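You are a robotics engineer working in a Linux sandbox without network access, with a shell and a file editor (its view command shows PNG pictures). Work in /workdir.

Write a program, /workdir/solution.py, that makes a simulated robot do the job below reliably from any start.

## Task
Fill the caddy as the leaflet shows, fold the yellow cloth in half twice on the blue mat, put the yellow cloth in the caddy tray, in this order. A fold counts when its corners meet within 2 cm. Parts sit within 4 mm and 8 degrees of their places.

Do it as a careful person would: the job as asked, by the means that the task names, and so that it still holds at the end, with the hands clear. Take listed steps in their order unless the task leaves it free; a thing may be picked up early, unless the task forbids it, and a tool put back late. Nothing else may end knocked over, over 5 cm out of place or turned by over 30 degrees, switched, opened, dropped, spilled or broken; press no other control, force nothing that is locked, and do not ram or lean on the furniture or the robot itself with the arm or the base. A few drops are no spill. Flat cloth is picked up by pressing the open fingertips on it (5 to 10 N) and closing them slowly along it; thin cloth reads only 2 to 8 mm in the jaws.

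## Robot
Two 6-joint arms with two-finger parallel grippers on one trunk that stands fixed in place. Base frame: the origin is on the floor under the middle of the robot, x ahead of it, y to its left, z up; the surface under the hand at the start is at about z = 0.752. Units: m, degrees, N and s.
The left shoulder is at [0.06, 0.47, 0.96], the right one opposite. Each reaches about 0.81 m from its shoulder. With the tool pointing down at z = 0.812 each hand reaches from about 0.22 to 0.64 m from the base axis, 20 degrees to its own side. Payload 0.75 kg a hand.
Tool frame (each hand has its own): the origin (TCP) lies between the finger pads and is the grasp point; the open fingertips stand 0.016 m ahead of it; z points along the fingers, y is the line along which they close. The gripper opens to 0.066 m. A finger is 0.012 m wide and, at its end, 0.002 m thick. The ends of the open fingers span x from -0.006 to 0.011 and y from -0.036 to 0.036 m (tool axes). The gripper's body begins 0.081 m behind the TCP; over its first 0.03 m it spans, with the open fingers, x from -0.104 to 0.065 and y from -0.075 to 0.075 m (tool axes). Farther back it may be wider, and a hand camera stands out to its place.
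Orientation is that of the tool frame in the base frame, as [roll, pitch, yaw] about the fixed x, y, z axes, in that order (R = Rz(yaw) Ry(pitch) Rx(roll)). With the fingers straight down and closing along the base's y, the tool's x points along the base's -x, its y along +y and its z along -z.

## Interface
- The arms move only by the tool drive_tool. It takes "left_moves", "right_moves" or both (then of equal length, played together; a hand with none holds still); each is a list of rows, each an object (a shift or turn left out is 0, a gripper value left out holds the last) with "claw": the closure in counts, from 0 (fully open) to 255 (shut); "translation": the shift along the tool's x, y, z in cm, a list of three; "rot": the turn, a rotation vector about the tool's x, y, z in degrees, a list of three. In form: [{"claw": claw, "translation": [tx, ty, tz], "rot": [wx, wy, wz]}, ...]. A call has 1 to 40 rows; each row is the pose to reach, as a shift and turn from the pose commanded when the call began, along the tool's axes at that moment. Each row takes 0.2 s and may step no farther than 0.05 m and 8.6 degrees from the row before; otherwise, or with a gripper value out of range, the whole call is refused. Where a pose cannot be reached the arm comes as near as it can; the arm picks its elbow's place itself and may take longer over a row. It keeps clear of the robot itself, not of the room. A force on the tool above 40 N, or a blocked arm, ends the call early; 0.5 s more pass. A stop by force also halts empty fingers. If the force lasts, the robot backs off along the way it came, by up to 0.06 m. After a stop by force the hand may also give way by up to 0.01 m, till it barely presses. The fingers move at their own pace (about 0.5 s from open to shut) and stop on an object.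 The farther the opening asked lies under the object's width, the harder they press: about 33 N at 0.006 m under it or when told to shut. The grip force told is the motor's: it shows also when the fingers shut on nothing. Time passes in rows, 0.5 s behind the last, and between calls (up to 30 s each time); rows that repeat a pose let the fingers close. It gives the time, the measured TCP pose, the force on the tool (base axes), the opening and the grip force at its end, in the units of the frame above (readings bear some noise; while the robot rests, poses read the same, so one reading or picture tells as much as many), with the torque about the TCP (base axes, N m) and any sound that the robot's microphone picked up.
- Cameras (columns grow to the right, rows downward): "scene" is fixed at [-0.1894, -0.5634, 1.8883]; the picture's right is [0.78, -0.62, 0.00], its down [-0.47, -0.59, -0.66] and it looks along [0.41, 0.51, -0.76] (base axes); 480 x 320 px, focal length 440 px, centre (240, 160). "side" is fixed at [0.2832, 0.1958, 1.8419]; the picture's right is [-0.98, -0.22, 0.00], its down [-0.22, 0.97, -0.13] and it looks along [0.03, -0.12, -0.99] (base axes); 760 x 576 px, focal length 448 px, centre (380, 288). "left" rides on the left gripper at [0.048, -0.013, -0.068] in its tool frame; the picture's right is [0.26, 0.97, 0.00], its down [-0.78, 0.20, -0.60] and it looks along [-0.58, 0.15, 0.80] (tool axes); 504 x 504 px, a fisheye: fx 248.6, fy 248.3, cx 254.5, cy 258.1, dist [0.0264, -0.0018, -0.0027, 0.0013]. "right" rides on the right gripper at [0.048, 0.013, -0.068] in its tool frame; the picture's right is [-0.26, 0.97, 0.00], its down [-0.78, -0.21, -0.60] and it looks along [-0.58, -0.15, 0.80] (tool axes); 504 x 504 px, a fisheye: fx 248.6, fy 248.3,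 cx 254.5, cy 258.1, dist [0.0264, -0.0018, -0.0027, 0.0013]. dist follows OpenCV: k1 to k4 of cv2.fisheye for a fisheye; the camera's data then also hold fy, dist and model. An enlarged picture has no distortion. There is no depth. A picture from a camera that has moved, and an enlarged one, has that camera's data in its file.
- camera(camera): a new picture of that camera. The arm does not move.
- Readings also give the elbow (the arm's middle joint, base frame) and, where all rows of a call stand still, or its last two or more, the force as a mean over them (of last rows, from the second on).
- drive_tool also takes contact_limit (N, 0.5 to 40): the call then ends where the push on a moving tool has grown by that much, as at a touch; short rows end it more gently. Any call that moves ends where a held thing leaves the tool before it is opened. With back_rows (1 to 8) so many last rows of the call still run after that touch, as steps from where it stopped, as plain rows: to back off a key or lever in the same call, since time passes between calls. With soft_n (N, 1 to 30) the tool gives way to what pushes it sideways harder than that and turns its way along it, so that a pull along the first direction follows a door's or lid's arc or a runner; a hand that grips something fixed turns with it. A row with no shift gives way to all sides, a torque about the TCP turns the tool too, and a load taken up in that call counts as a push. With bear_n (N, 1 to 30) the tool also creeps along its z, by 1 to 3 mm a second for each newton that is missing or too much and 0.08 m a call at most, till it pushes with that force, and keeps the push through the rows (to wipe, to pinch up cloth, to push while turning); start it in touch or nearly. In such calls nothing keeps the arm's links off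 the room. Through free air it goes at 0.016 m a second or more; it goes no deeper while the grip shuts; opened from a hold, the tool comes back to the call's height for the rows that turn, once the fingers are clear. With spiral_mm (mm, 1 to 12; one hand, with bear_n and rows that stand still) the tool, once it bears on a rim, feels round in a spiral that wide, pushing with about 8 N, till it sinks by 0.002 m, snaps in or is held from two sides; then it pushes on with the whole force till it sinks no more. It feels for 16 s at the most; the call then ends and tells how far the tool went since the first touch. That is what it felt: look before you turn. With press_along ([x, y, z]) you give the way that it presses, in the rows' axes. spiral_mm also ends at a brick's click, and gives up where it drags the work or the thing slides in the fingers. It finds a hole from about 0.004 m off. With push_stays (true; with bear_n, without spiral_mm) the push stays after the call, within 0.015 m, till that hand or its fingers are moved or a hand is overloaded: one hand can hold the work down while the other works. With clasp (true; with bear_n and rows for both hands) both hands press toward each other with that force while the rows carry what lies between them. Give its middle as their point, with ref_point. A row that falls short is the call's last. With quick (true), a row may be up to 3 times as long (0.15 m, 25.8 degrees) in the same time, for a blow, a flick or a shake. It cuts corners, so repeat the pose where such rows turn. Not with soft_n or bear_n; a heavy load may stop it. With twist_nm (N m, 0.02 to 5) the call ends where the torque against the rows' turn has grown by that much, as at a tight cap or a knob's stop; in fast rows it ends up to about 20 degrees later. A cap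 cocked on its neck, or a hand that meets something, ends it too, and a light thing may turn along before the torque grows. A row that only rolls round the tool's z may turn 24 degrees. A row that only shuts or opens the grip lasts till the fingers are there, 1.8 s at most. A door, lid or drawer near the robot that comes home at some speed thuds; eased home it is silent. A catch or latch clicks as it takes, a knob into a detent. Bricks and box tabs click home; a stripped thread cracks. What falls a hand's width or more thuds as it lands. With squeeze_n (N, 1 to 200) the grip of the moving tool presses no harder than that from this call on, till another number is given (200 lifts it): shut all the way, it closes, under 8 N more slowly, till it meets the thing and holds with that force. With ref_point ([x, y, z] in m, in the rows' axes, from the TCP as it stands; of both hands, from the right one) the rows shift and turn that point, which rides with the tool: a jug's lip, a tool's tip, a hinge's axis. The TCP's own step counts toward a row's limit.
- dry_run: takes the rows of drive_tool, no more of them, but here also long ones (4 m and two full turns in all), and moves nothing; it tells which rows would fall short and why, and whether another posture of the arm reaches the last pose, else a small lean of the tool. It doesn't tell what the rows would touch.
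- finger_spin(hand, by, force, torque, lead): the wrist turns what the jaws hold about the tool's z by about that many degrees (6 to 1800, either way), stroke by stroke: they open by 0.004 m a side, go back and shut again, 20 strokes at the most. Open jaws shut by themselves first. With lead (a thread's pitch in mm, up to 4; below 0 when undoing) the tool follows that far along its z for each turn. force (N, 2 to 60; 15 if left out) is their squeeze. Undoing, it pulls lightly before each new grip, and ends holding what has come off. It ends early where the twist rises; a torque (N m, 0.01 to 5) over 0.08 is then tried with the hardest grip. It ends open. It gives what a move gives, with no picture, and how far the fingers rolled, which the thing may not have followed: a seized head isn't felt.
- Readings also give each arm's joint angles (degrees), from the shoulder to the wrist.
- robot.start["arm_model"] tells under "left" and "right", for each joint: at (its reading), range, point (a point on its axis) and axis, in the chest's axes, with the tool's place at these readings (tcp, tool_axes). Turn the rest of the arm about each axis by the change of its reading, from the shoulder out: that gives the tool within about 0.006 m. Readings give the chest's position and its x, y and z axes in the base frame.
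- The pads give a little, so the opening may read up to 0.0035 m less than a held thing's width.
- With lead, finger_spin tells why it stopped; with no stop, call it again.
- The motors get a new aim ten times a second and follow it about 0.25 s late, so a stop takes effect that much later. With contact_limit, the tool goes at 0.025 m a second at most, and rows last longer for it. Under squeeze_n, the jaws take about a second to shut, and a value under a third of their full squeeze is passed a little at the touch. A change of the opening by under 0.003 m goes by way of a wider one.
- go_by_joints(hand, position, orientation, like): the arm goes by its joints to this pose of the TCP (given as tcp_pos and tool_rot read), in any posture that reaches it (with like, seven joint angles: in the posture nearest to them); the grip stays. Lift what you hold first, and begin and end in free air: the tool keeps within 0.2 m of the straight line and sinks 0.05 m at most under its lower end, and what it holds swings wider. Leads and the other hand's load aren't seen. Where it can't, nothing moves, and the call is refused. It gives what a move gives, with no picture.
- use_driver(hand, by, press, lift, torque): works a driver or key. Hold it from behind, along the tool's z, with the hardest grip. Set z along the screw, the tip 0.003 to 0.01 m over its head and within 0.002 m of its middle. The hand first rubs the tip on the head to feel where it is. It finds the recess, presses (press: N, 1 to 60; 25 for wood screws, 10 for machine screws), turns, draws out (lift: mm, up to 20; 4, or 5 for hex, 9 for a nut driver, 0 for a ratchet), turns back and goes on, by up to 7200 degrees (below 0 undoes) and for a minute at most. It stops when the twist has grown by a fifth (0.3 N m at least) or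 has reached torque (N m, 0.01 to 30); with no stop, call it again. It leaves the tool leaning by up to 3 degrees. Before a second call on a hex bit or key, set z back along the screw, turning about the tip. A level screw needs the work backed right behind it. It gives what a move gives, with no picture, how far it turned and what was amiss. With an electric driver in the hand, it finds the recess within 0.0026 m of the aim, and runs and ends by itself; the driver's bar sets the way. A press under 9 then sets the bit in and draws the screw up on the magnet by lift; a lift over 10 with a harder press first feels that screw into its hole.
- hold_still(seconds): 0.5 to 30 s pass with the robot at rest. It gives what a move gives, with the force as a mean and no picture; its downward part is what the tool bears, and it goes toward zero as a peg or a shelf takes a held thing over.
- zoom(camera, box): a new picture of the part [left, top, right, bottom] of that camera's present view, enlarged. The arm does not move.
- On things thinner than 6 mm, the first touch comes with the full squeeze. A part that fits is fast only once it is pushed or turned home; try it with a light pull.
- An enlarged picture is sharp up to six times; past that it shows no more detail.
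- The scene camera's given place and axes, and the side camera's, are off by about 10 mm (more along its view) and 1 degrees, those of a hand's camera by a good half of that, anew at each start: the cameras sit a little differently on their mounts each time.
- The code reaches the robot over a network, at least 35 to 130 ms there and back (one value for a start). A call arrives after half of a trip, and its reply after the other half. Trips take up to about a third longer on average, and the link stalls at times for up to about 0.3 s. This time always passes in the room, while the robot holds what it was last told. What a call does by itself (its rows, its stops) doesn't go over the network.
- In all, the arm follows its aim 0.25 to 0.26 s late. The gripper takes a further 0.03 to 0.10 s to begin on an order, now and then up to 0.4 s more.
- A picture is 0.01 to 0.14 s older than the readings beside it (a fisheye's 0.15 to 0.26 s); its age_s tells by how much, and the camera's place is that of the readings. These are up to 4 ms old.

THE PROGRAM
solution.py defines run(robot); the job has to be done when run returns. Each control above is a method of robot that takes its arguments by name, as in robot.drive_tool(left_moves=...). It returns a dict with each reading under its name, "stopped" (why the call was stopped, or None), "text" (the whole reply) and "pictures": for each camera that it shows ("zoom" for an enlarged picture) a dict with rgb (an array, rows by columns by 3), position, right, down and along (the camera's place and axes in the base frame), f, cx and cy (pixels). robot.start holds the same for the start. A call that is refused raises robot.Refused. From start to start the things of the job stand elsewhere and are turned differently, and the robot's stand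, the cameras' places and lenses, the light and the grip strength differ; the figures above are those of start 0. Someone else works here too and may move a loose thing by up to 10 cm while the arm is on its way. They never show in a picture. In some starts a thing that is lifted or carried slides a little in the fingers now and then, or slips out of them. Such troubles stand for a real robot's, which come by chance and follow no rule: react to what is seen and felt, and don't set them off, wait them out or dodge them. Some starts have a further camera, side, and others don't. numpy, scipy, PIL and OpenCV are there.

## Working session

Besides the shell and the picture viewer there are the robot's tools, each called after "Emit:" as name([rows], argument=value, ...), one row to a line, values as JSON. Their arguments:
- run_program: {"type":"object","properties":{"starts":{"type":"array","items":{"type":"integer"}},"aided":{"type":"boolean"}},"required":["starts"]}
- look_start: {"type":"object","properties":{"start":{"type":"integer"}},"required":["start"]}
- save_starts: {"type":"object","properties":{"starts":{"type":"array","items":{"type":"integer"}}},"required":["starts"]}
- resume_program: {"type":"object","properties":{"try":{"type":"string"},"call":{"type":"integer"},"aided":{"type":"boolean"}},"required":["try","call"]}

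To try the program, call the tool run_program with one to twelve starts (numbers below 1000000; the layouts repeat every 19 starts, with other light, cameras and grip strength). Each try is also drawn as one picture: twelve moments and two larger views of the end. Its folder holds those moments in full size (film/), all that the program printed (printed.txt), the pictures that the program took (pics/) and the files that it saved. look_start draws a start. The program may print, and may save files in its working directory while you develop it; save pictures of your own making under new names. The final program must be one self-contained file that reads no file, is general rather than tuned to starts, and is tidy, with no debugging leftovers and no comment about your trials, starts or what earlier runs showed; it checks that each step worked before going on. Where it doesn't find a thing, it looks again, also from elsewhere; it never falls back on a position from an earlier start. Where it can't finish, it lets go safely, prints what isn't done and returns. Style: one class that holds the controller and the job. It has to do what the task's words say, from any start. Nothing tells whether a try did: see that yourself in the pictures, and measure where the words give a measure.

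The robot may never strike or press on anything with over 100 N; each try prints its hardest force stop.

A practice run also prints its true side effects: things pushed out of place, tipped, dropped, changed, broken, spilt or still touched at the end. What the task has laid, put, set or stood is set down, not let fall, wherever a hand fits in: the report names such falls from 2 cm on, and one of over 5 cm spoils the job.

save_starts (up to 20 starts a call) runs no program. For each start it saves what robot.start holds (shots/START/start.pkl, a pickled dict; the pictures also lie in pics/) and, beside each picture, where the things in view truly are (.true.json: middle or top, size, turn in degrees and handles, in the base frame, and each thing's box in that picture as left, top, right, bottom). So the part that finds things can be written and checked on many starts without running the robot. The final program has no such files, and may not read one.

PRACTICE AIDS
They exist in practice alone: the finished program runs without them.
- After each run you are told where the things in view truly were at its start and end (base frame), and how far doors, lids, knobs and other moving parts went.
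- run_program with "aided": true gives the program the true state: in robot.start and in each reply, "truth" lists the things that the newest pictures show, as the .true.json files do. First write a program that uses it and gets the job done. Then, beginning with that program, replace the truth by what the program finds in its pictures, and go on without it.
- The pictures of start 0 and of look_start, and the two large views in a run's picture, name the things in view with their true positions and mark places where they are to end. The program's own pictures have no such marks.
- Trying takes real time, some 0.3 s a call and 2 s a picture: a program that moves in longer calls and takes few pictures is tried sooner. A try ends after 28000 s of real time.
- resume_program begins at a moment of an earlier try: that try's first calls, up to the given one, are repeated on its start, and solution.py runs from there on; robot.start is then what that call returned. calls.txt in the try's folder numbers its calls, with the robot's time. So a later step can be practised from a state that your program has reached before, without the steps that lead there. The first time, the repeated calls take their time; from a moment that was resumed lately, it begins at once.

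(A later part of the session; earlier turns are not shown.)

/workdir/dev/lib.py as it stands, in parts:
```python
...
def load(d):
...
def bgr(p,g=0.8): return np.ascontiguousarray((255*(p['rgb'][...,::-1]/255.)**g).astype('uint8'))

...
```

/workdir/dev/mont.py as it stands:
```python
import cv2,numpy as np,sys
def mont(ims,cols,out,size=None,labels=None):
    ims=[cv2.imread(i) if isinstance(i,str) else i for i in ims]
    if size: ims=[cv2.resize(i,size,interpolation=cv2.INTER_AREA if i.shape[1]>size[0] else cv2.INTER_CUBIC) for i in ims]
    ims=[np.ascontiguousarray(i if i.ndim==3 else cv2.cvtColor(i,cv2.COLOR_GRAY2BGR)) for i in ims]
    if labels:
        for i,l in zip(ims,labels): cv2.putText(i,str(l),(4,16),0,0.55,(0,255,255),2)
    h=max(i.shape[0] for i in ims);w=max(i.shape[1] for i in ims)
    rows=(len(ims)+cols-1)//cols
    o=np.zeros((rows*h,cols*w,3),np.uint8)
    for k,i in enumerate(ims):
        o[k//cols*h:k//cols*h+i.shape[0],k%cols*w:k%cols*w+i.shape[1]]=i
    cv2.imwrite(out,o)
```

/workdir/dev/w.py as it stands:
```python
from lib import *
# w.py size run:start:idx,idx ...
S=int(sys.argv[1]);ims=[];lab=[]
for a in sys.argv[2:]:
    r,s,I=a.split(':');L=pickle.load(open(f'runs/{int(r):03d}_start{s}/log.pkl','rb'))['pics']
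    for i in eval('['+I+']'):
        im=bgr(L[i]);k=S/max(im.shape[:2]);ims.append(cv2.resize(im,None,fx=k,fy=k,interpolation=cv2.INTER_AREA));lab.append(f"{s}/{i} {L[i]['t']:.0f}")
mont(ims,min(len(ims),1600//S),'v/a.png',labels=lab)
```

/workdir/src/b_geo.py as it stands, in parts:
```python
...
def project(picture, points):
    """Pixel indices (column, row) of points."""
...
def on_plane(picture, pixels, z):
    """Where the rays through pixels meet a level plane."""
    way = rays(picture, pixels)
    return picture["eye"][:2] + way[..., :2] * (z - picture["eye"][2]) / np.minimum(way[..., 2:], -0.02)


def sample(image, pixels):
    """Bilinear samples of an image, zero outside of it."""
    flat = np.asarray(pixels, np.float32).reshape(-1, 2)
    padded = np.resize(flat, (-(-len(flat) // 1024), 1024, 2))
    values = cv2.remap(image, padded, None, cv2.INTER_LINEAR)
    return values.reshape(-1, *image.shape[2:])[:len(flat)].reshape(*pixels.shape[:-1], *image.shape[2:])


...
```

```bash
cd /workdir; cat src/g_items.py
```

```text
    # Finding the caddy and the items

    def close_up(self, hand, point, half):
        """An enlarged picture of what lies within some distance of a point."""
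        picture = dict(self.arm[hand].view, camera=hand)
        self.place_eye(picture, *self.pose(hand))
        size = min(picture["f"] * np.arctan2(half, np.linalg.norm(point - picture["eye"])), 190)
        middle = np.clip(project(picture, point), size, picture["rgb"].shape[0] - size)
        return self.snap(hand, np.r_[middle - size, middle + size])

    def make_room(self, hand):
        """Take the other hand back to its own side."""
        other = HANDS[hand == "left"]
        if np.linalg.norm(self.pose(other)[0] - self.park_pose(other)[0]) > 0.03:
            self.park(other)

    def socket(self, item):
        origin, axes = self.caddy
        return at(origin[:2] + axes[:2, :2] @ item.socket, SOCKET_FLOOR), axes

    def locate_caddy(self):
        self.make_room("right")
        for x, y, yaw in ((-0.03, -0.27, 40), (-0.05, -0.33, 0), (-0.03, -0.22, 70), (-0.08, -0.4, 20), (-0.06, -0.15, 40)):
            picture = self.look_at("right", np.array([x, y]), 0.38, yaw)
            score, pose = find_caddy(picture)
            if self.caddy is not None:
                guesses = [turned(self.caddy, yaw) for yaw in range(-9, 10, 3)]
                score, pose = max((score, pose), fit_caddy(picture, guesses, 0.024), key=lambda one: one[0])
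            if score > 0.5 - 0.03 * len(self.placed):
                self.caddy = pose
                return picture
        raise RuntimeError("the caddy was not found")

    def in_socket(self, picture, item):
        """Whether a picture shows an item standing at the bottom of its socket."""
        socket = self.socket(item)
        shifts = np.concatenate([level_shifts(0.003, 0.0015) + height * UP for height in np.arange(-0.002, 0.032, 0.002)])
        score, pose = match(picture, item, socket, shifts, BAR_TOP, 0.002, 0.3)
        return score > 0.3 and match(picture, item, socket, level_shifts(0.003, 0.001), BAR_TOP, 0.002, 0.3)[0] > 0.85 * score

    def note_items(self, picture, least=0.55):
        """Note where a picture shows the loose items; gives the names of those that it shows."""
        found = {item.name: find_item(picture, item, self.caddy) for item in ITEMS if item not in self.placed}
        found = {name: pose for name, (score, pose) in found.items() if score > least}
        self.seen.update(found)
        return set(found)

    def survey(self, wanted, near=None):
        """Look over the table, first near a place and then from more sides, until the wanted items have been seen."""
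        views = [("left", -0.08, 0.27, -60), ("left", -0.05, 0.12, 0), ("left", -0.02, 0.33, 10), ("left", -0.12, 0.36, -100),
                 ("right", -0.05, -0.1, 40), ("right", -0.03, -0.3, 0), ("right", -0.1, -0.4, 70), ("right", 0.08, -0.3, 90)]
        if near is not None:
            views.sort(key=lambda view: np.linalg.norm(view[1:3] - near[:2]))
        missing = {item.name for item in wanted}
        for least in (0.55, 0.38):
            for hand, x, y, yaw in views:
                self.make_room(hand)
                picture = self.look_at(hand, np.array([x, y]), 0.38, yaw)
                missing -= self.note_items(picture, least)
                if hand == "left" and y > 0.2:
                    self.heap = np.pad(cloth_outline(picture, 0.765)[::4], ((0, 0), (0, 1)), constant_values=0.79)
                if not missing:
                    return
        raise RuntimeError(f"the {min(missing)} was not found")

    def obstacles(self, item, caddy=True):
        """Points on all that stands on the table, but for one item."""
        things = [(other, self.socket(other) if other in self.placed else self.seen.get(other.name))
                  for other in ITEMS if other is not item] + [(CADDY, self.caddy)] * caddy
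        return np.concatenate([np.ones((1, 3))] + [pose[0] + shape.edges[::5, :3] @ pose[1].T
                                                   for shape, pose in things if pose is not None])

    # Planning how to hold an item

    def reaches(self, hand, pose, reach=0.59):
        if np.linalg.norm(pose[0] - WRIST_BEHIND * pose[1][:, 2] - self.shoulder(hand)) > reach:
            return False
        try:
            q = self.posture(hand, *pose)
        except RuntimeError:
            return False
        return q[4] > 0.2 and abs(q[5]) < 2.6

    def best_hold(self, hand, item, pose, grasp, gap, lift=0.05):
        """The tool's pose that holds an item at a place with the most room round the hand, and that room."""
        points, options = self.obstacles(item), [(-1, None, -1)]
        for turn in np.arange(0, 360 if is_upright(pose) else 1, 90 if item.square else 15):
            hold = compose(turned(pose, turn), inverse(grasp))
            twist = abs(wrap(heading(hold[1][:, 1]) - 90 - self.outward(hand, pose[0])))
            if twist < 135 and self.reaches(hand, hold) and self.reaches(hand, raised(hold, lift), 0.595):
                room = hand_distance(points, hold, gap)
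                options.append((min(room, 0.014) - 2.5e-5 * twist, hold, room))
        return max(options, key=lambda option: option[0])[1:]

    def grasp_of(self, item, tilt):
        """An item's pose in the tool's axes. A steep tilt is for one that lies, so the fingertips stay off the table."""
        axes, lean = frame(0, tilt), np.radians(90 - abs(tilt))
        back = TIP_AHEAD - (item.width / 2 - 0.002 - 0.006 * np.sin(lean)) / np.cos(lean) if abs(tilt) > 45 else 0
        return inverse((min(item.grip, 0.05 if abs(tilt) == 90 else 1) * UP - back * axes[:, 2], axes))

    def plan_grasp(self, hand, item, goal):
        """How a hand can take an item so as to leave it at a goal: the tool's pose, its opening and the grasp."""
        pose = self.seen[item.name]
        tilts = range(0, 25, 3) if is_upright(pose) else (55, -50) if is_upright(goal) else (-90, 90)
        for least, spare in ((0.005, 0.022), (0.003, 0.014), (0.0005, 0.009)):
            for tilt in tilts:
                grasp, gap = self.grasp_of(item, tilt), 2 * item.radius + spare
                first, last = ((p[0], p[1] * [-1, -1, 1]) if tilt > 45 and not is_upright(p) else p for p in (pose, goal))
                hold, room = self.best_hold(hand, item, first, grasp, gap, 0.07)
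                if room > least and self.best_hold(hand, item, last, grasp, item.width + 0.008)[1] > least:
                    return hold, gap, grasp
        return None

    def free_spot(self, item, hands=HANDS):
        """A free place on the mat within easy reach of some hands."""
        spots = disc(0.22, 0.01)
        spots = spots[np.abs(spots).max(1) < MAT_HALF - 0.035]
        room = np.linalg.norm(spots[:, None] - np.r_[self.obstacles(item), self.heap][:, :2], axis=-1).min(1)
        far = np.max([np.linalg.norm(spots - self.shoulder(hand)[:2], axis=1) for hand in hands], 0)
        wide = 0.07 if is_upright(self.seen.get(item.name, self.caddy)) else 0.11
        return spots[np.argmin(far + 5 * np.maximum(wide - room, 0))]

    def next_step(self, item):
        """The hand that is to move an item next, and where to."""
        pose, yaw = self.seen[item.name], heading(self.caddy[1][:, 0])
        relay = standing(self.free_spot(item), yaw, MAT_TOP)
        nearest = sorted(HANDS, key=lambda hand: np.linalg.norm(pose[0] - self.shoulder(hand)))
        steps = [("right", self.socket(item))] * bool(is_upright(pose)) + [(hand, relay) for hand in nearest]
        if not is_upright(pose):
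            steps += [(hand, lying(item, relay[0], self.outward(hand, relay[0]) + turn, MAT_TOP, 0.05))
                      for hand in nearest for turn in (95, -95)]
        for hand, goal in steps:
            if self.plan_grasp(hand, item, goal):
                return hand, goal
        return None, None

    # Moving items

    def aim_at(self, hand, item, goal):
        """Go over an item and look at it closely, following it if it has been moved; tells if it is there."""
        for _ in range(3):
            pose, plan = self.seen[item.name], self.plan_grasp(hand, item, goal)
            if plan is None:
                return False
            middle = pose[0] + 0.55 * item.height * pose[1][:, 2]
            if is_upright(pose):
                self.travel(hand, raised(plan[0], item.height - item.grip + TIP_AHEAD + 0.012), gap=plan[1], rest=2)
                picture = self.look(hand)
            else:
                picture = self.look_at(hand, middle[:2], 0.22)
            self.note_items(picture)
            if np.linalg.norm(self.seen[item.name][0] - pose[0]) < 0.006:
                score, pose = fit_resting(self.close_up(hand, middle, 0.06), item, [self.seen[item.name]])
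                self.seen[item.name] = pose
                if score < 0.36:
                    del self.seen[item.name]
                return score >= 0.36
        return False

    def pick(self, hand, item, goal):
        """Take an item; tells if it is held."""
        self.make_room(hand)
        plan = self.aim_at(hand, item, goal) and self.plan_grasp(hand, item, goal)
        if not plan:
            return False
        hold, gap, self.grasp = plan
        pose = self.seen.pop(item.name)
        above = raised(hold, item.height - item.grip + TIP_AHEAD + 0.008 if is_upright(pose) else 0.04)
        self.travel(hand, above, gap=gap, rest=1)
        self.settle({hand: above}, 0.002)
        self.follow({hand: [hold]}, pace=0.015, rest=1)
        self.settle({hand: hold}, tries=2)
        self.jaws([hand], 0, rows=5)
        self.jaws([hand], 0, rows=2)
        if abs(self.gap(hand) - item.width) > 0.006:
            self.let_go(hand, item)
            return False
        self.grasp = compose(inverse(self.pose(hand)), pose)[0] * [1, 0, 1], self.grasp[1]
        return True

    def let_go(self, hand, item):
        """Open the fingers and lift them clear of an item."""
        self.jaws([hand], max(2 * item.radius + 0.008, self.gap(hand) + 0.004), rows=4)
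        position, axes = self.pose(hand)
        height = item.height - item.grip + TIP_AHEAD + 0.012
        for back in (0, 0.02, 0.04):
            end = position + height * UP - at(back * along(self.outward(hand, position)), 0), axes
            if self.reaches(hand, end, 0.597):
                break
        self.follow({hand: [(position + height * 0.7 * UP, axes), end]}, pace=0.015, rest=1)

    def check_grasp(self, hand, item):
        """Measure how an item sits in the fingers; gives the picture, or None if the item is gone."""
        if self.gap(hand) < 0.005:
            return None
        foot, axes = compose(self.pose(hand), self.grasp)
        picture = self.close_up(hand, foot + 0.5 * item.grip * axes[:, 2], 0.06)
        if self.grasp[1][0, 2] < 0.6:
            self.last_fit = picture, fit_held(picture, item, self.grasp)
            self.grasp = self.last_fit[1][1]
        picture["known"] = [(item, compose(picture["tool"], self.grasp))] + [(other, self.socket(other)) for other in self.placed]
        return picture

    def carried_room(self, item, pose, points):
        """The room round the hand and the item in it, which may slide some way down."""
        foot, axes = compose(pose, self.grasp)
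        spine = foot + np.linspace(0, item.height, 5)[:, None] * axes[:, 2]
        high = points[points[:, 2] > spine[:, 2].min() - 0.03]
        beside = np.linalg.norm(high[:, None, :2] - spine[:, :2], axis=-1).min(initial=1) - item.radius * (1.4 if item.square else 1)
        return min(beside, hand_distance(points, pose, item.width))

    def bring(self, hand, item, end):
        """Carry the held item to a pose of the tool, low over the table and round what stands there."""
        start, points = self.pose(hand), np.r_[self.obstacles(item, caddy=False), self.heap]
        low = start[0][2] + 0.018 + 0.02 * (ground(start[0], self.caddy) == SOCKET_FLOOR)
        bends = (start[0] + end[0])[:2] / 2 + disc(0.27, 0.03)
        bends = bends[(bends[:, 0] > min(start[0][0], -0.17)) & (bends[:, 0] < 0.15) & (bends[:, 1] < max(start[0][1], 0.4))]
        lengths = sum(np.linalg.norm(bends - pose[0][:2], axis=1) ** 1.05 for pose in (start, end))
        for z in (max(low, end[0][2]), start[0][2] + 0.15):
            first, last = (at(start[0], z), start[1]), (at(end[0], z), end[1])
            least = min(0.015, *(self.carried_room(item, pose, points) - 0.0015 for pose in (first, last)))
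            for bend in bends[np.argsort(lengths)[:120]]:
                way = [first, (at(bend, z), start[1]), last]
                if all(self.reaches(hand, pose, 0.597) for pose in way) and all(
                        self.carried_room(item, pose, points) > least
                        for pose in self.spaced({hand: way}, 0.012)[hand] if pose[0][2] > z - 0.002):
                    return self.follow({hand: way + [end]}, pace=0.025, rest=2)
        return self.follow({hand: [raised(start, 0.02), end]}, pace=0.02, rest=2)

    def hold_for(self, hand, item, goal):
        """The tool's pose that stands the held item upright at a goal, with the hand's present heading."""
        yaw = heading(compose(self.pose(hand), self.grasp)[1][:, 0])
        yaw -= wrap(yaw - heading(goal[1][:, 0]), 90) * item.square
        return compose(standing(goal[0], yaw, goal[0][2]), inverse(self.grasp))

    def put_down(self, hand, item, goal):
        """Set the held item down on the mat."""
        if not is_upright(goal) and compose(self.pose(hand), self.grasp)[1][2, 0] < 0:
            goal = goal[0], goal[1] * [-1, -1, 1]
        hold = self.best_hold(hand, item, goal, self.grasp, item.width + 0.008, 0.02)[0]
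        if hold is None:
            raise RuntimeError(f"the {item.name} cannot be set down")
        if not is_upright(compose(self.pose(hand), self.grasp)):
            self.follow({hand: [raised(self.pose(hand), 0.06)]}, pace=0.02)
        self.bring(hand, item, raised(hold, 0.018 + 0.02 * (abs(self.grasp[1][0, 2]) > 0.6)))
        if is_upright(goal) and self.check_grasp(hand, item):
            hold = self.hold_for(hand, item, goal)
        if self.gap(hand) < 0.005:
            return
        self.follow({hand: [raised(hold, 0.005)]}, pace=0.008, rest=1)
        self.settle({hand: raised(hold, 0.005)}, 0.002, 2)
        self.drive({hand: self.joint_path(hand, [raised(hold, height) for height in (0.003, 0.001, 0, 0, 0)])},
                   pushes=[0, 0, 0.5, 1, 1])
        self.seen[item.name] = goal
        self.let_go(hand, item)

    def enter_socket(self, item):
        """Carry the item in the right hand over the tray to its socket and start it in; gives the tool's final pose."""
        hand, depth = "right", BAR_TOP - SOCKET_FLOOR
        hold = self.best_hold(hand, item, self.socket(item), self.grasp, item.width + 0.008)[0]
        if hold is None:
            return None
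        self.bring(hand, item, (hold[0] + (depth + 0.011) * UP - 0.07 * self.caddy[1][:, 0], hold[1]))
        for nudge in [None, 0, 0] + [0.0018 * along(yaw) for yaw in (0, 120, 240, 60, 180, 300)]:
            if np.ndim(nudge) == 0:
                picture = self.check_grasp(hand, item)
                if picture is None:
                    return None
                score, pose = fit_caddy(picture, [self.caddy], 0.006, 0.08)
                self.caddy_score = score
                if score < 0.35:
                    return None
                self.caddy = pose
            hold = self.hold_for(hand, item, self.socket(item))
            if not self.reaches(hand, raised(hold, depth + 0.008), 0.598) or hand_distance(self.obstacles(item), hold, item.width) < 0:
                return None
            if nudge is None:
                self.follow({hand: [(at(self.pose(hand)[0], hold[0][2] + depth + 0.009), hold[1]), raised(hold, depth + 0.008)]}, pace=0.02, rest=2)
                continue
            aim = hold[0] + at(nudge * np.ones(2), 0), hold[1]
            self.follow({hand: [raised(aim, depth + 0.004)]}, pace=0.008, rest=1)
            self.settle({hand: raised(aim, depth + 0.003)}, 0.0008)
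            self.follow({hand: [raised(aim, depth - 0.008)]}, pace=0.003, rest=2)
            if self.pose(hand)[0][2] - hold[0][2] < depth - 0.004:
                return hold
            self.follow({hand: [raised(aim, depth + 0.004)]}, pace=0.008, rest=2)
        return None

    def insert(self, item):
        """Set the item in the right hand into its socket, or else back on the mat, and look at the outcome."""
        hand, hold = "right", self.enter_socket(item)
        if hold is not None:
            self.follow({hand: [hold]}, pace=0.006, rest=1)
            self.drive({hand: self.joint_path(hand, [hold] * 3)}, pushes=[1, 2, 2])
            self.let_go(hand, item)
            if self.in_socket(self.close_up(hand, self.socket(item)[0] + 0.6 * item.height * UP, 0.06), item):
                return True
        elif self.gap(hand) > 0.005:
            self.put_down(hand, item, standing(self.free_spot(item), heading(self.caddy[1][:, 0]), MAT_TOP))
        return self.in_socket(self.locate_caddy(), item)

    def fill_caddy(self):
        """Bring the items into their sockets in the leaflet's order; the left hand passes them on by way of the mat."""
        self.locate_caddy()
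        self.survey(ITEMS)
        for item in ITEMS:
            hand = "left"
            for _ in range(12):
                if item.name not in self.seen:
                    self.survey([item], self.pose(hand)[0])
                hand, goal = self.next_step(item)
                if hand is None:
                    del self.seen[item.name]
                    hand = "left"
                elif not self.pick(hand, item, goal):
                    continue
                elif goal[0][2] != SOCKET_FLOOR:
                    self.put_down(hand, item, goal)
                elif self.insert(item):
                    self.placed.append(item)
                    break
            else:
                raise RuntimeError(f"the {item.name} is not in its socket")
```

```bash
cd /workdir; ls runs | tail -30; for d in runs/026_start2 runs/034_start101 runs/034_start104; do stat -c '%y %n' $d/ck_filled.pkl $d/out.txt; done; ls shots/0 shots/0/pics; python3 - <<'E'
import json,glob,numpy as np
np.set_printoptions(linewidth=200)
for s in list(range(23))+[1000,54321]:
    f=glob.glob(f'shots/{s}/pics/*side*.true.json')[0];T=json.load(open(f))
    T=T if isinstance(T,list) else T.get('things',T)
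    T={t['name']:t for t in T}
    c=T['yellow cloth'];o=np.array(T['blue mat']['top']);o[2]=0.75
    print(s,np.rint((np.array(c['own_corners'])-o)*1000).astype(int).tolist(),c['top_z'],c.get('lies_open'))
print(c)
E
```

```text
021_start3
022_start3
023_start3
024_start1
024_start18
025_start10
025_start3
026_start1
026_start10
026_start15
026_start2
026_start5
026_start9
027_start1
027_start4
027_start7
028_start2
029_start2
030_start2
031_start2
032_start5
033_start2
034_start101
034_start102
034_start103
034_start104
034_start105
034_start106
034_start107
034_start108
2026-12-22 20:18:14.626204608 +0000 runs/026_start2/ck_filled.pkl
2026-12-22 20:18:14.626204608 +0000 runs/026_start2/out.txt
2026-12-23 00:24:08.293542037 +0000 runs/034_start101/ck_filled.pkl
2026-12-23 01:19:25.897393047 +0000 runs/034_start101/out.txt
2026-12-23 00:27:58.245531710 +0000 runs/034_start104/ck_filled.pkl
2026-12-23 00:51:23.165468617 +0000 runs/034_start104/out.txt
shots/0:
pics
start.pkl

shots/0/pics:
000_left.json
000_left.png
000_left.true.json
000_right.json
000_right.png
000_right.true.json
000_scene.json
000_scene.png
000_scene.true.json
000_side.json
000_side.png
000_side.true.json
0 [[0, 376, 1], [8, 272, 1], [193, 209, 1], [197, 414, 1]] 0.805 0.38
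1 [[-16, 381, 1], [-6, 273, 1], [151, 220, 1], [153, 342, 55]] 0.806 0.3
2 [[0, 376, 1], [8, 272, 1], [193, 209, 1], [197, 414, 1]] 0.805 0.38
3 [[6, 385, 7], [35, 306, 1], [177, 268, 1], [157, 431, 19]] 0.812 0.32
4 [[-15, 346, 7], [23, 306, 1], [172, 287, 1], [118, 439, 24]] 0.807 0.28
5 [[-22, 382, 11], [-6, 267, 1], [137, 205, 1], [73, 341, 56]] 0.808 0.27
6 [[-1, 382, 1], [15, 282, 1], [158, 214, 1], [52, 397, 4]] 0.797 0.27
7 [[-11, 375, 9], [32, 309, 1], [171, 253, 1], [167, 432, 1]] 0.811 0.27
8 [[0, 376, 1], [8, 272, 1], [193, 209, 1], [197, 414, 1]] 0.805 0.38
9 [[-10, 365, 3], [17, 263, 1], [135, 197, 1], [164, 331, 38]] 0.805 0.29
10 [[-31, 372, 1], [-1, 274, 1], [175, 246, 1], [139, 403, 1]] 0.806 0.33
11 [[7, 407, 1], [27, 288, 1], [142, 243, 1], [98, 436, 6]] 0.824 0.24
12 [[-24, 367, 1], [19, 267, 1], [145, 196, 1], [65, 362, 39]] 0.803 0.3
13 [[-9, 395, 1], [20, 286, 1], [168, 221, 1], [155, 401, 1]] 0.807 0.28
14 [[0, 376, 1], [8, 271, 1], [193, 208, 1], [197, 414, 1]] 0.805 0.38
15 [[0, 376, 1], [8, 271, 1], [193, 208, 1], [197, 414, 1]] 0.805 0.38
16 [[0, 376, 1], [8, 271, 1], [193, 208, 1], [197, 414, 1]] 0.805 0.38
17 [[0, 376, 1], [8, 272, 1], [193, 209, 1], [197, 414, 1]] 0.805 0.38
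18 [[-25, 369, 7], [11, 293, 1], [140, 245, 1], [151, 435, 1]] 0.808 0.34
19 [[0, 376, 1], [8, 272, 1], [193, 209, 1], [197, 414, 1]] 0.805 0.38
20 [[-16, 381, 1], [-6, 273, 1], [151, 220, 1], [153, 342, 55]] 0.806 0.3
21 [[0, 376, 1], [8, 271, 1], [193, 208, 1], [197, 414, 1]] 0.805 0.38
22 [[6, 385, 7], [35, 306, 1], [177, 268, 1], [157, 431, 19]] 0.812 0.32
1000 [[-24, 368, 1], [19, 267, 1], [145, 196, 1], [65, 363, 39]] 0.803 0.3
54321 [[0, 376, 1], [8, 271, 1], [193, 208, 1], [197, 414, 1]] 0.805 0.38
{'name': 'yellow cloth', 'centre': [0.582, 0.351, 0.767], 'corners': [[0.47, 0.416, 0.751], [0.478, 0.311, 0.751], [0.68, 0.263, 0.765], [0.667, 0.454, 0.751]], 'top_z': 0.805, 'own_corners': [[0.47, 0.416, 0.751], [0.478, 0.311, 0.751], [0.663, 0.248, 0.751], [0.667, 0.454, 0.751]], 'lies_open': 0.38, 'box': [213, 167, 328, 273]}
```

```bash
cd /workdir; cat > dev/b1.py <<'E'
from lib import *
import json
ims=[];lab=[]
for s in range(101,109):
    L=pickle.load(open(f'runs/034_start{s}/log.pkl','rb'))['pics'];p=L[0]
    T=json.load(open(glob.glob(f'shots/{s%19}/pics/*side*.true.json')[0]));T=T if isinstance(T,list) else T.get('things',T);T={t['name']:t for t in T}
    o=np.array(T['blue mat']['top']);o[2]=0;C=np.array(T['yellow cloth']['own_corners'])-o
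    g=np.stack(np.meshgrid(np.linspace(0.48,0.16,400),np.linspace(0.24,-0.08,400)),-1)[...,::-1]
    im=sample(bgr(p),project(p,np.concatenate([g,np.full((400,400,1),0.755)],-1)))
    im=np.ascontiguousarray(im)
    for c in C:
        xy=on_plane(p,project(p,c),0.755);cv2.circle(im,(int((0.48-xy[1])/0.32*400),int((0.24-xy[0])/0.32*400)),4,(0,0,255),1)
    ims.append(im);lab.append(f'{s} L{s%19}')
mont(ims,4,'v/a.png',labels=lab)
E
python3 dev/b1.py
```

```text
(no output)
```

View /workdir/v/a.png

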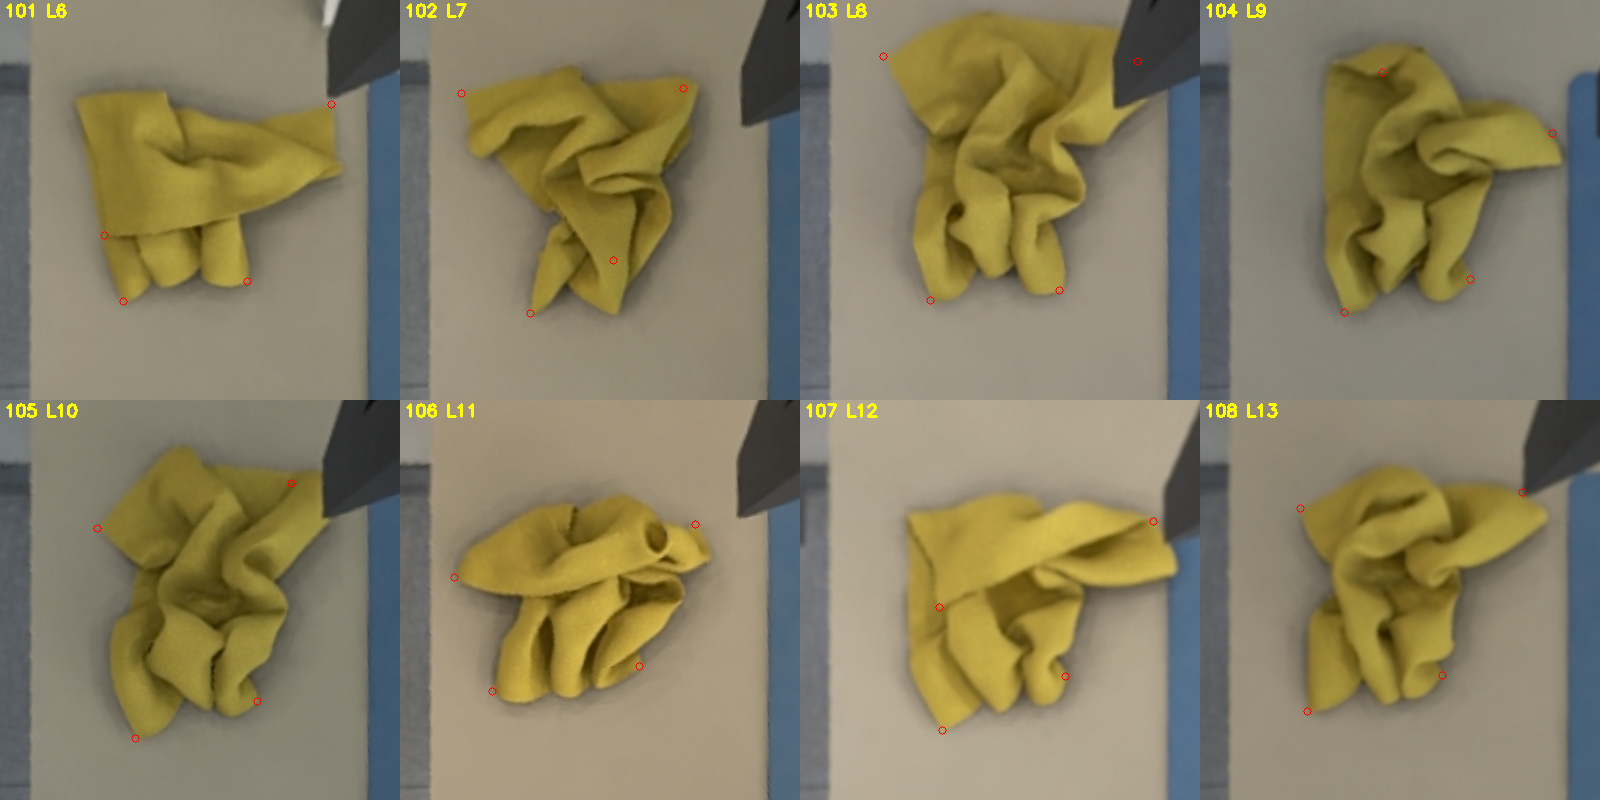

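```bash
cd /workdir; grep -A40 'fold1' runs/034_start104/out.txt | grep -v look | cut -c1-220 | head -24;  grep -A40 'cloth fold1' runs/034_start105/out.txt | grep -v look | cut -c1-220 | head -24; python3 dev/w.py 400 "34:104:19,22,24,26" "34:105:29,32,34,36"
```

```text
  cloth fold1 [[-145, 130, 753], [-147, 118, 753], [-146, -158, 763], [-144, -156, 756]] d [12, 288, 286, 276, 274, 8] 0.5 0.768
CHECKPOINT fold1_2 700.3
 711.8 scoop left -> (True, [-74.0, 131.0], -89, 'tilt', 12, 0.0029) p19
 729.2 folded -> (True, [139.0, 145.0, 147.0, 147.0], 8.2) p21
  cloth fold2 [[-138, -154, 763], [-143, -148, 766], [-146, -162, 756], [-145, -157, 753]] d [8, 13, 13, 18, 16, 6] 0.26 0.785
CHECKPOINT fold2_2 730.5
  cloth pat [[-138, -155, 761], [-143, -148, 766], [-146, -162, 756], [-145, -156, 754]] d [10, 12, 10, 18, 15, 6] 0.27 0.784
  cloth pat2 [[-138, -155, 761], [-143, -148, 766], [-146, -162, 756], [-145, -156, 754]] d [10, 12, 10, 18, 15, 6] 0.27 0.779
 744.8 folded -> (True, [138.0, 145.0, 148.0, 146.0], 8.0) p23
 755.4 scoop right -> (True, [-75.0, -14.0], -89, 'tilt', 23, 0.0022) p24
  cloth tray [[-156, -351, 764], [-74, -306, 755], [-90, -300, 755], [-136, -388, 755]] d [94, 84, 43, 17, 103, 99] 0.21 0.805
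 769.6 folded -> (False, [159.0, 136.0, 117.0, 100.0], 20.9) p26
  cloth end [[-156, -351, 764], [-74, -306, 755], [-90, -300, 755], [-136, -388, 755]] d [94, 84, 43, 17, 103, 99] 0.21 0.805
  cloth fold1 [[-161, 108, 766], [-155, 114, 754], [-154, -172, 753], [-151, -172, 768]] d [15, 280, 280, 286, 286, 15] 0.5 0.768
CHECKPOINT fold1_3 711.6
 723.7 scoop left -> (True, [-90.0, 120.0], -85, 'tilt', 12, 0.0028) p29
 742.1 folded -> (True, [141.0, 147.0, 151.0, 140.0], 10.8) p31
  cloth fold2 [[-143, -183, 757], [-142, -177, 761], [-154, -172, 753], [-156, -175, 761]] d [7, 16, 16, 15, 14, 9] 0.26 0.78
CHECKPOINT fold2_3 743.8
  cloth pat [[-144, -185, 756], [-145, -178, 761], [-154, -172, 753], [-156, -175, 760]] d [9, 17, 16, 14, 11, 8] 0.26 0.78
  cloth pat2 [[-144, -185, 756], [-146, -178, 761], [-154, -172, 753], [-156, -175, 760]] d [9, 17, 16, 13, 10, 8] 0.26 0.778
 758.5 folded -> (True, [142.0, 149.0, 150.0, 140.0], 10.5) p33
 771.9 scoop right -> (True, [-84.0, -29.0], -74, 'tilt', 24, 0.0029) p34
  cloth tray [[-153, -370, 765], [-141, -354, 766], [-163, -344, 780], [-156, -363, 776]] d [20, 32, 13, 28, 20, 21] 0.26 0.787
 787.5 folded -> (True, [143.0, 154.0, 138.0, 142.0], 9.5) p36
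  cloth end [[-153, -370, 765], [-141, -354, 766], [-163, -344, 780], [-156, -363, 776]] d [20, 32, 13, 28, 20, 21] 0.26 0.787
```

View /workdir/v/a.png

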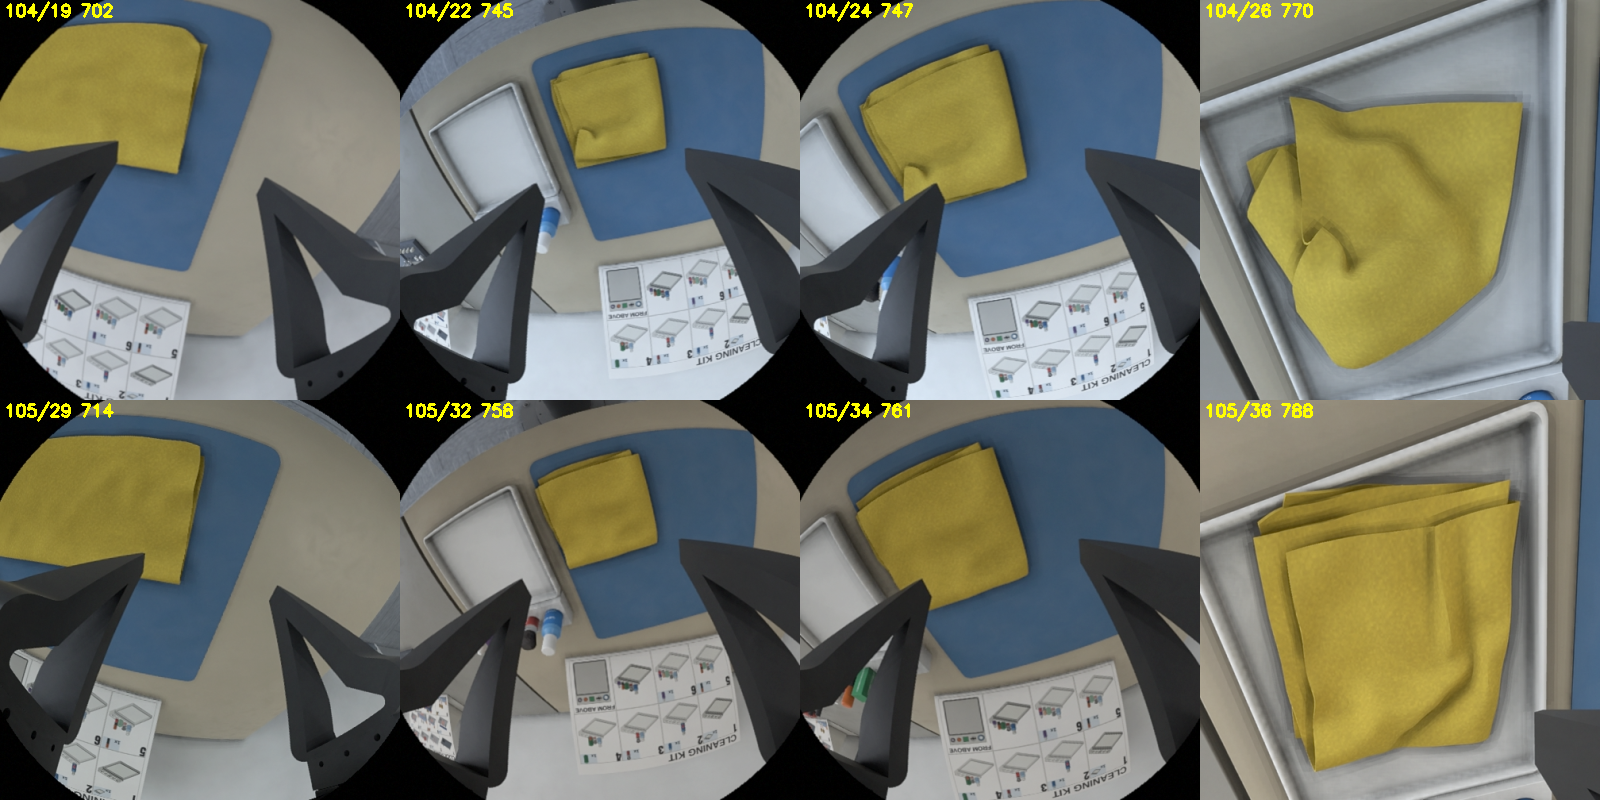

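```bash
cd /workdir; for s in 101 102 103 104 105 106 107 108; do echo $s $(grep hanging_length runs/034_start$s/out.txt | awk '{print $4"@"$5}'); done; cat > dev/b2.py <<'E'
from lib import *
ims=[];lab=[]
for s in range(101,109):
    L=pickle.load(open(f'runs/034_start{s}/log.pkl','rb'))['pics']
    H=[l.split() for l in open(f'runs/034_start{s}/out.txt') if 'hanging_length' in l]
    for w in H[:3]:
        i=int(w[4][1:])+1
        if i>=len(L) or len(ims)>=15: continue
        p=L[i]
        g=np.stack(np.meshgrid(np.linspace(0.22,-0.22,320),np.linspace(0.16,-0.28,320)),-1)[...,::-1]
        ims.append(np.ascontiguousarray(sample(bgr(p),project(p,np.concatenate([g,np.full((320,320,1),0.755)],-1)))));lab.append(f'{s} p{i} d{w[3]}')
mont(ims,5,'v/a.png',labels=lab)
E
python3 dev/b2.py
```

```text
101 400@p2 240@p9 383@p17 221@p24 341@p40
102 400@p2 400@p14 250@p21 348@p34 327@p41
103 378@p3 318@p10 323@p17
104 391@p2
105 400@p2 353@p9 347@p17
106 398@p2 395@p19 353@p31 350@p38
107 343@p2 326@p11 327@p23
108 375@p2 272@p9 370@p17 270@p24 400@p32 151@p42 288@p47
```

View /workdir/v/a.png

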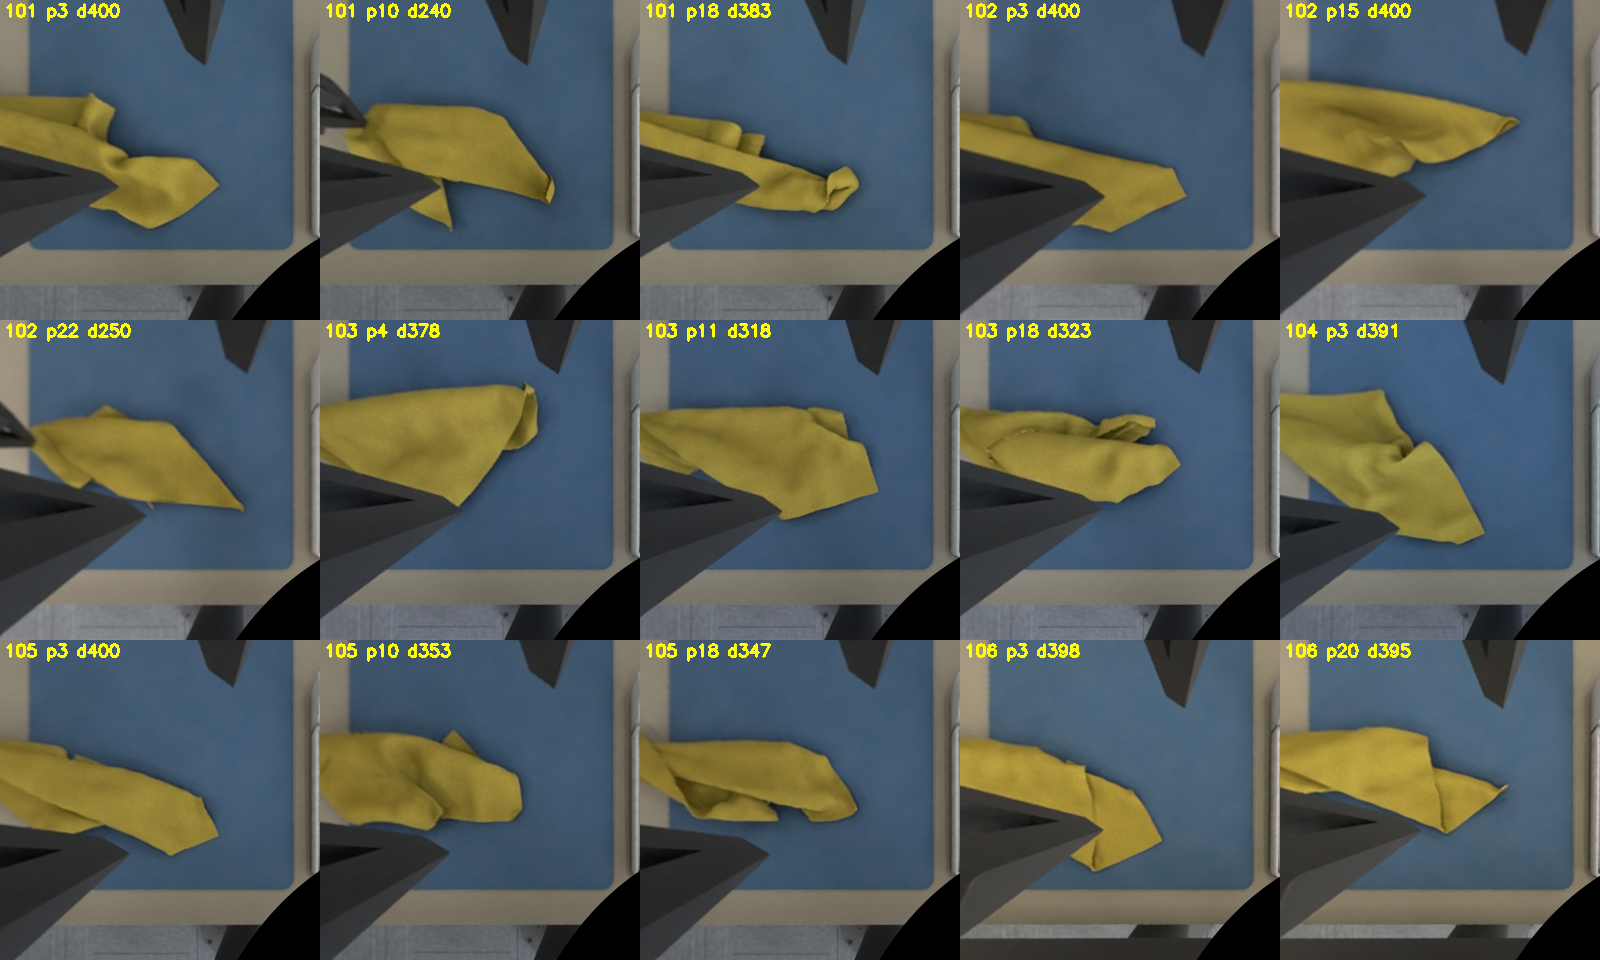

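```bash
cd /workdir; for s in 104 105 106; do echo "== $s"; grep -A200 'CHECKPOINT filled' runs/034_start$s/out.txt | grep -v ' look ' | cut -c1-170 | sed '/cloth fold1/q' | head -48; done
```

```text
== 104
CHECKPOINT filled 480.9
 482.9 near_corners -> None p0
 494.5 scoop left -> (True, [-10.0, 362.0], -30, 'tilt', 3, 0.0016) p1
 504.3 hanging_length -> 391 p2
 524.3 scoop right -> (True, [-133.0, -60.0], 70, 'tilt', 1, 0.0017) p4
 532.7 stretch -> (391, 390) p4
 554.7 scoop left -> (True, [-65.0, 85.0], 3, 'tilt', 2, 0.0019) p6
 560.1 stretch -> (272, 264) p6
  cloth spread [[-124, 195, 751], [-7, 164, 756], [18, -111, 785], [-134, -93, 755]] d [121, 339, 288, 278, 287, 156] 0.7 0.787
 579.8 near_corners -> [[-123.0, 193.0], [-132.0, -91.0]] p7
 593.6 scoop left -> (True, [-122.0, 194.0], -51, 'tilt', 2, 0.0016) p8
 606.8 scoop right -> (True, [-132.0, -92.0], 42, 'tilt', 1, 0.0017) p9
 613.2 stretch -> (272, 266) p9
 628.7 fold_once -> (False, [([-139.0, 126.0], 121), ([-155.0, -145.0], 91)]) p11
  cloth relaid [[24, 175, 786], [-125, 151, 753], [-108, -125, 764], [2, -93, 786]] d [154, 328, 269, 277, 277, 117] 0.64 0.786
 636.7 near_corners -> [[-124.0, 149.0], [-106.0, -127.0]] p12
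 650.5 scoop left -> (True, [-123.0, 150.0], -42, 'tilt', 2, 0.002) p13
 662.8 scoop right -> (True, [-108.0, -122.0], 54, 'tilt', 1, 0.0022) p14
 669.2 stretch -> (272, 262) p14
 687.9 fold_once -> (True, [([-142.0, 128.0], 98), ([-143.0, -155.0], 102)]) p16
 699.0 folded -> (True, [289.0, 144.0, 307.0, 136.0], 10.8) p18
  cloth fold1 [[-145, 130, 753], [-147, 118, 753], [-146, -158, 763], [-144, -156, 756]] d [12, 288, 286, 276, 274, 8] 0.5 0.768
== 105
CHECKPOINT filled 380.4
 382.6 near_corners -> None p0
 394.7 scoop left -> (True, [-31.0, 368.0], -21, 'tilt', 2, 0.0016) p1
 405.2 hanging_length -> 400 p2
 426.0 scoop right -> (True, [-109.0, -80.0], 69, 'tilt', 0, 0.0022) p4
 434.6 stretch -> (400, 396) p4
 458.6 scoop left -> (True, [-72.0, 93.0], -2, 'tilt', 1, 0.0017) p6
 464.3 stretch -> (272, 268) p6
  cloth spread [[-147, 173, 753], [7, 172, 760], [6, -106, 767], [-119, -108, 762]] d [154, 318, 282, 278, 307, 125] 0.72 0.784
 483.9 near_corners -> None p7
 494.7 scoop left -> (True, [74.0, 176.0], -133, 'tilt', 3, 0.0024) p8
 502.5 hanging_length -> 353 p9
 513.5 scoop right -> (False, [-72.0, -57.0], 66, 'tilt', 8, 0.066) p11
 515.2 scoop right -> (False, [-70.0, -57.0], 69, 'tilt', 7, 0.066) p12
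 516.8 scoop right -> (False, [-70.0, -57.0], 68, 'tilt', 7, 0.066) p13
ERR the cloth's lowest corner could not be taken
  cloth down [[-24, 188, 752], [-82, 21, 758], [-25, 29, 763], [-59, -29, 762]] d [177, 159, 220, 58, 55, 67] 0.25 0.813
 537.9 near_corners -> None p14
   stopped 550.2 stopped in row 4 (left hand): the held thing left the tool; the commanded pose is now the 
 550.2 scoop left -> (False, [-88.0, 184.0], -51, 'tilt', 3, 0.0) p15
 562.9 scoop left -> (True, [-86.0, 182.0], -44, 'tilt', 2, 0.0031) p16
 571.4 hanging_length -> 347 p17
 591.5 scoop right -> (True, [-73.0, -77.0], 71, 'tilt', 15, 0.0017) p19
 600.0 stretch -> (347, 343) p19
 622.8 scoop left -> (True, [-76.0, 86.0], 2, 'tilt', 1, 0.0017) p21
 628.6 stretch -> (272, 268) p21
  cloth spread [[-142, 176, 753], [2, 174, 764], [-4, -96, 763], [-113, -105, 763]] d [144, 305, 283, 270, 302, 109] 0.69 0.782
 648.0 near_corners -> [[-138.0, 172.0], [-113.0, -106.0]] p22
 661.1 scoop left -> (True, [-139.0, 174.0], -45, 'tilt', 1, 0.0017) p23
 673.8 scoop right -> (True, [-115.0, -104.0], 44, 'tilt', 2, 0.0018) p24
 680.4 stretch -> (272, 268) p24
 698.6 fold_once -> (True, [([-157.0, 109.0], 103), ([-152.0, -170.0], 95)]) p26
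 709.8 folded -> (True, [288.0, 144.0, 303.0, 142.0], 6.8) p28
  cloth fold1 [[-161, 108, 766], [-155, 114, 754], [-154, -172, 753], [-151, -172, 768]] d [15, 280, 280, 286, 286, 15] 0.5 0.768
== 106
CHECKPOINT filled 336.2
 338.3 near_corners -> None p0
 349.0 scoop left -> (True, [117.0, 230.0], 86, 'tilt', 3, 0.0024) p1
 357.3 hanging_length -> 398 p2
 377.4 scoop right -> (True, [-115.0, -57.0], 74, 'tilt', 1, 0.0015) p4
 385.7 stretch -> (398, 391) p4
 409.5 scoop left -> (True, [-43.0, 103.0], -7, 'tilt', 2, 0.0021) p6
 415.0 stretch -> (272, 268) p6
  cloth spread [[35, -115, 762], [-70, -124, 755], [-131, 159, 762], [-4, 157, 755]] d [106, 320, 275, 290, 289, 127] 0.61 0.775
 433.9 near_corners -> [[-128.0, 159.0], [-69.0, -121.0]] p7
 448.1 scoop left -> (True, [-130.0, 158.0], -38, 'tilt', 2, 0.0019) p8
 461.6 scoop right -> (True, [-69.0, -122.0], 56, 'tilt', 1, 0.0017) p9
 468.3 stretch -> (272, 265) p9
 483.8 fold_once -> (False, [([-141.0, 89.0], 129), ([-120.0, -194.0], 101)]) p11
  cloth relaid [[-73, -168, 753], [-7, -88, 774], [22, 184, 754], [-131, 106, 753]] d [106, 365, 280, 274, 231, 172] 0.66 0.774
 491.8 near_corners -> [[-127.0, 110.0], [-71.0, -163.0]] p12
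 504.8 scoop left -> (True, [-126.0, 111.0], -37, 'tilt', 2, 0.0019) p13
 517.2 scoop right -> (True, [-72.0, -166.0], 59, 'tilt', 2, 0.0018) p14
 524.0 stretch -> (272, 265) p14
 539.3 fold_once -> (False, [([-142.0, 112.0], 104), ([-137.0, -165.0], 103)]) p16
  cloth relaid [[-1, -134, 759], [-88, -145, 767], [-136, 137, 754], [-26, 138, 755]] d [88, 303, 273, 286, 290, 110] 0.66 0.767
 547.3 near_corners -> [[-133.0, 136.0], [-86.0, -147.0]] p17
 561.0 scoop left -> (True, [-134.0, 135.0], -34, 'tilt', 2, 0.0018) p18
 570.0 hanging_length -> 395 p19
 590.3 scoop right -> (True, [-44.0, -90.0], 103, 'tilt', 2, 0.0023) p21
 597.8 stretch -> (395, 391) p21
 620.4 scoop left -> (True, [-64.0, 90.0], -6, 'tilt', 2, 0.0018) p23
 625.8 stretch -> (256, 261) p23
  cloth spread [[27, -119, 753], [-59, -118, 761], [-103, 170, 757], [7, 159, 757]] d [86, 317, 279, 291, 285, 110] 0.6 0.774
 645.0 near_corners -> [[-98.0, 171.0], [-58.0, -116.0]] p24
 657.9 scoop left -> (True, [-102.0, 168.0], -41, 'tilt', 1, 0.002) p25
 672.5 scoop right -> (True, [-62.0, -112.0], 49, 'tilt', 1, 0.0017) p26
 679.1 stretch -> (272, 264) p26
 694.4 fold_once -> (False, [([-128.0, 126.0], 135), ([-146.0, -151.0], 98)]) p28
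  cloth relaid [[-104, -139, 764], [-34, -99, 761], [-23, 173, 755], [-125, 137, 755]] d [81, 322, 277, 272, 253, 108] 0.63 0.774
 702.4 near_corners -> None p29
 713.6 scoop left -> (True, [-127.0, 98.0], 0, 'tilt', 2, 0.0018) p30
 721.9 hanging_length -> 353 p31
 742.2 scoop right -> (True, [-123.0, -75.0], 59, 'tilt', 1, 0.0018) p33
 750.9 stretch -> (353, 351) p33
 773.3 scoop left -> (True, [-97.0, 60.0], 5, 'tilt', 2, 0.0018) p35
 778.8 stretch -> (272, 262) p35
  cloth spread [[-82, -50, 753], [8, -62, 773], [5, 171, 759], [-143, 146, 753]] d [93, 238, 205, 233, 258, 150] 0.62 0.774
 797.8 near_corners -> None p36
 809.4 scoop left -> (True, [72.0, 174.0], -131, 'tilt', 1, 0.0023) p37
 817.3 hanging_length -> 350 p38
 837.6 scoop right -> (True, [-169.0, -63.0], 50, 'tilt', 1, 0.002) p40
 844.5 stretch -> (350, 349) p40
```

```bash
cd /workdir; python3 dev/w.py 400 "34:104:10,11,15,16" "34:106:10,11,27,28"
```

```text
(no output)
```

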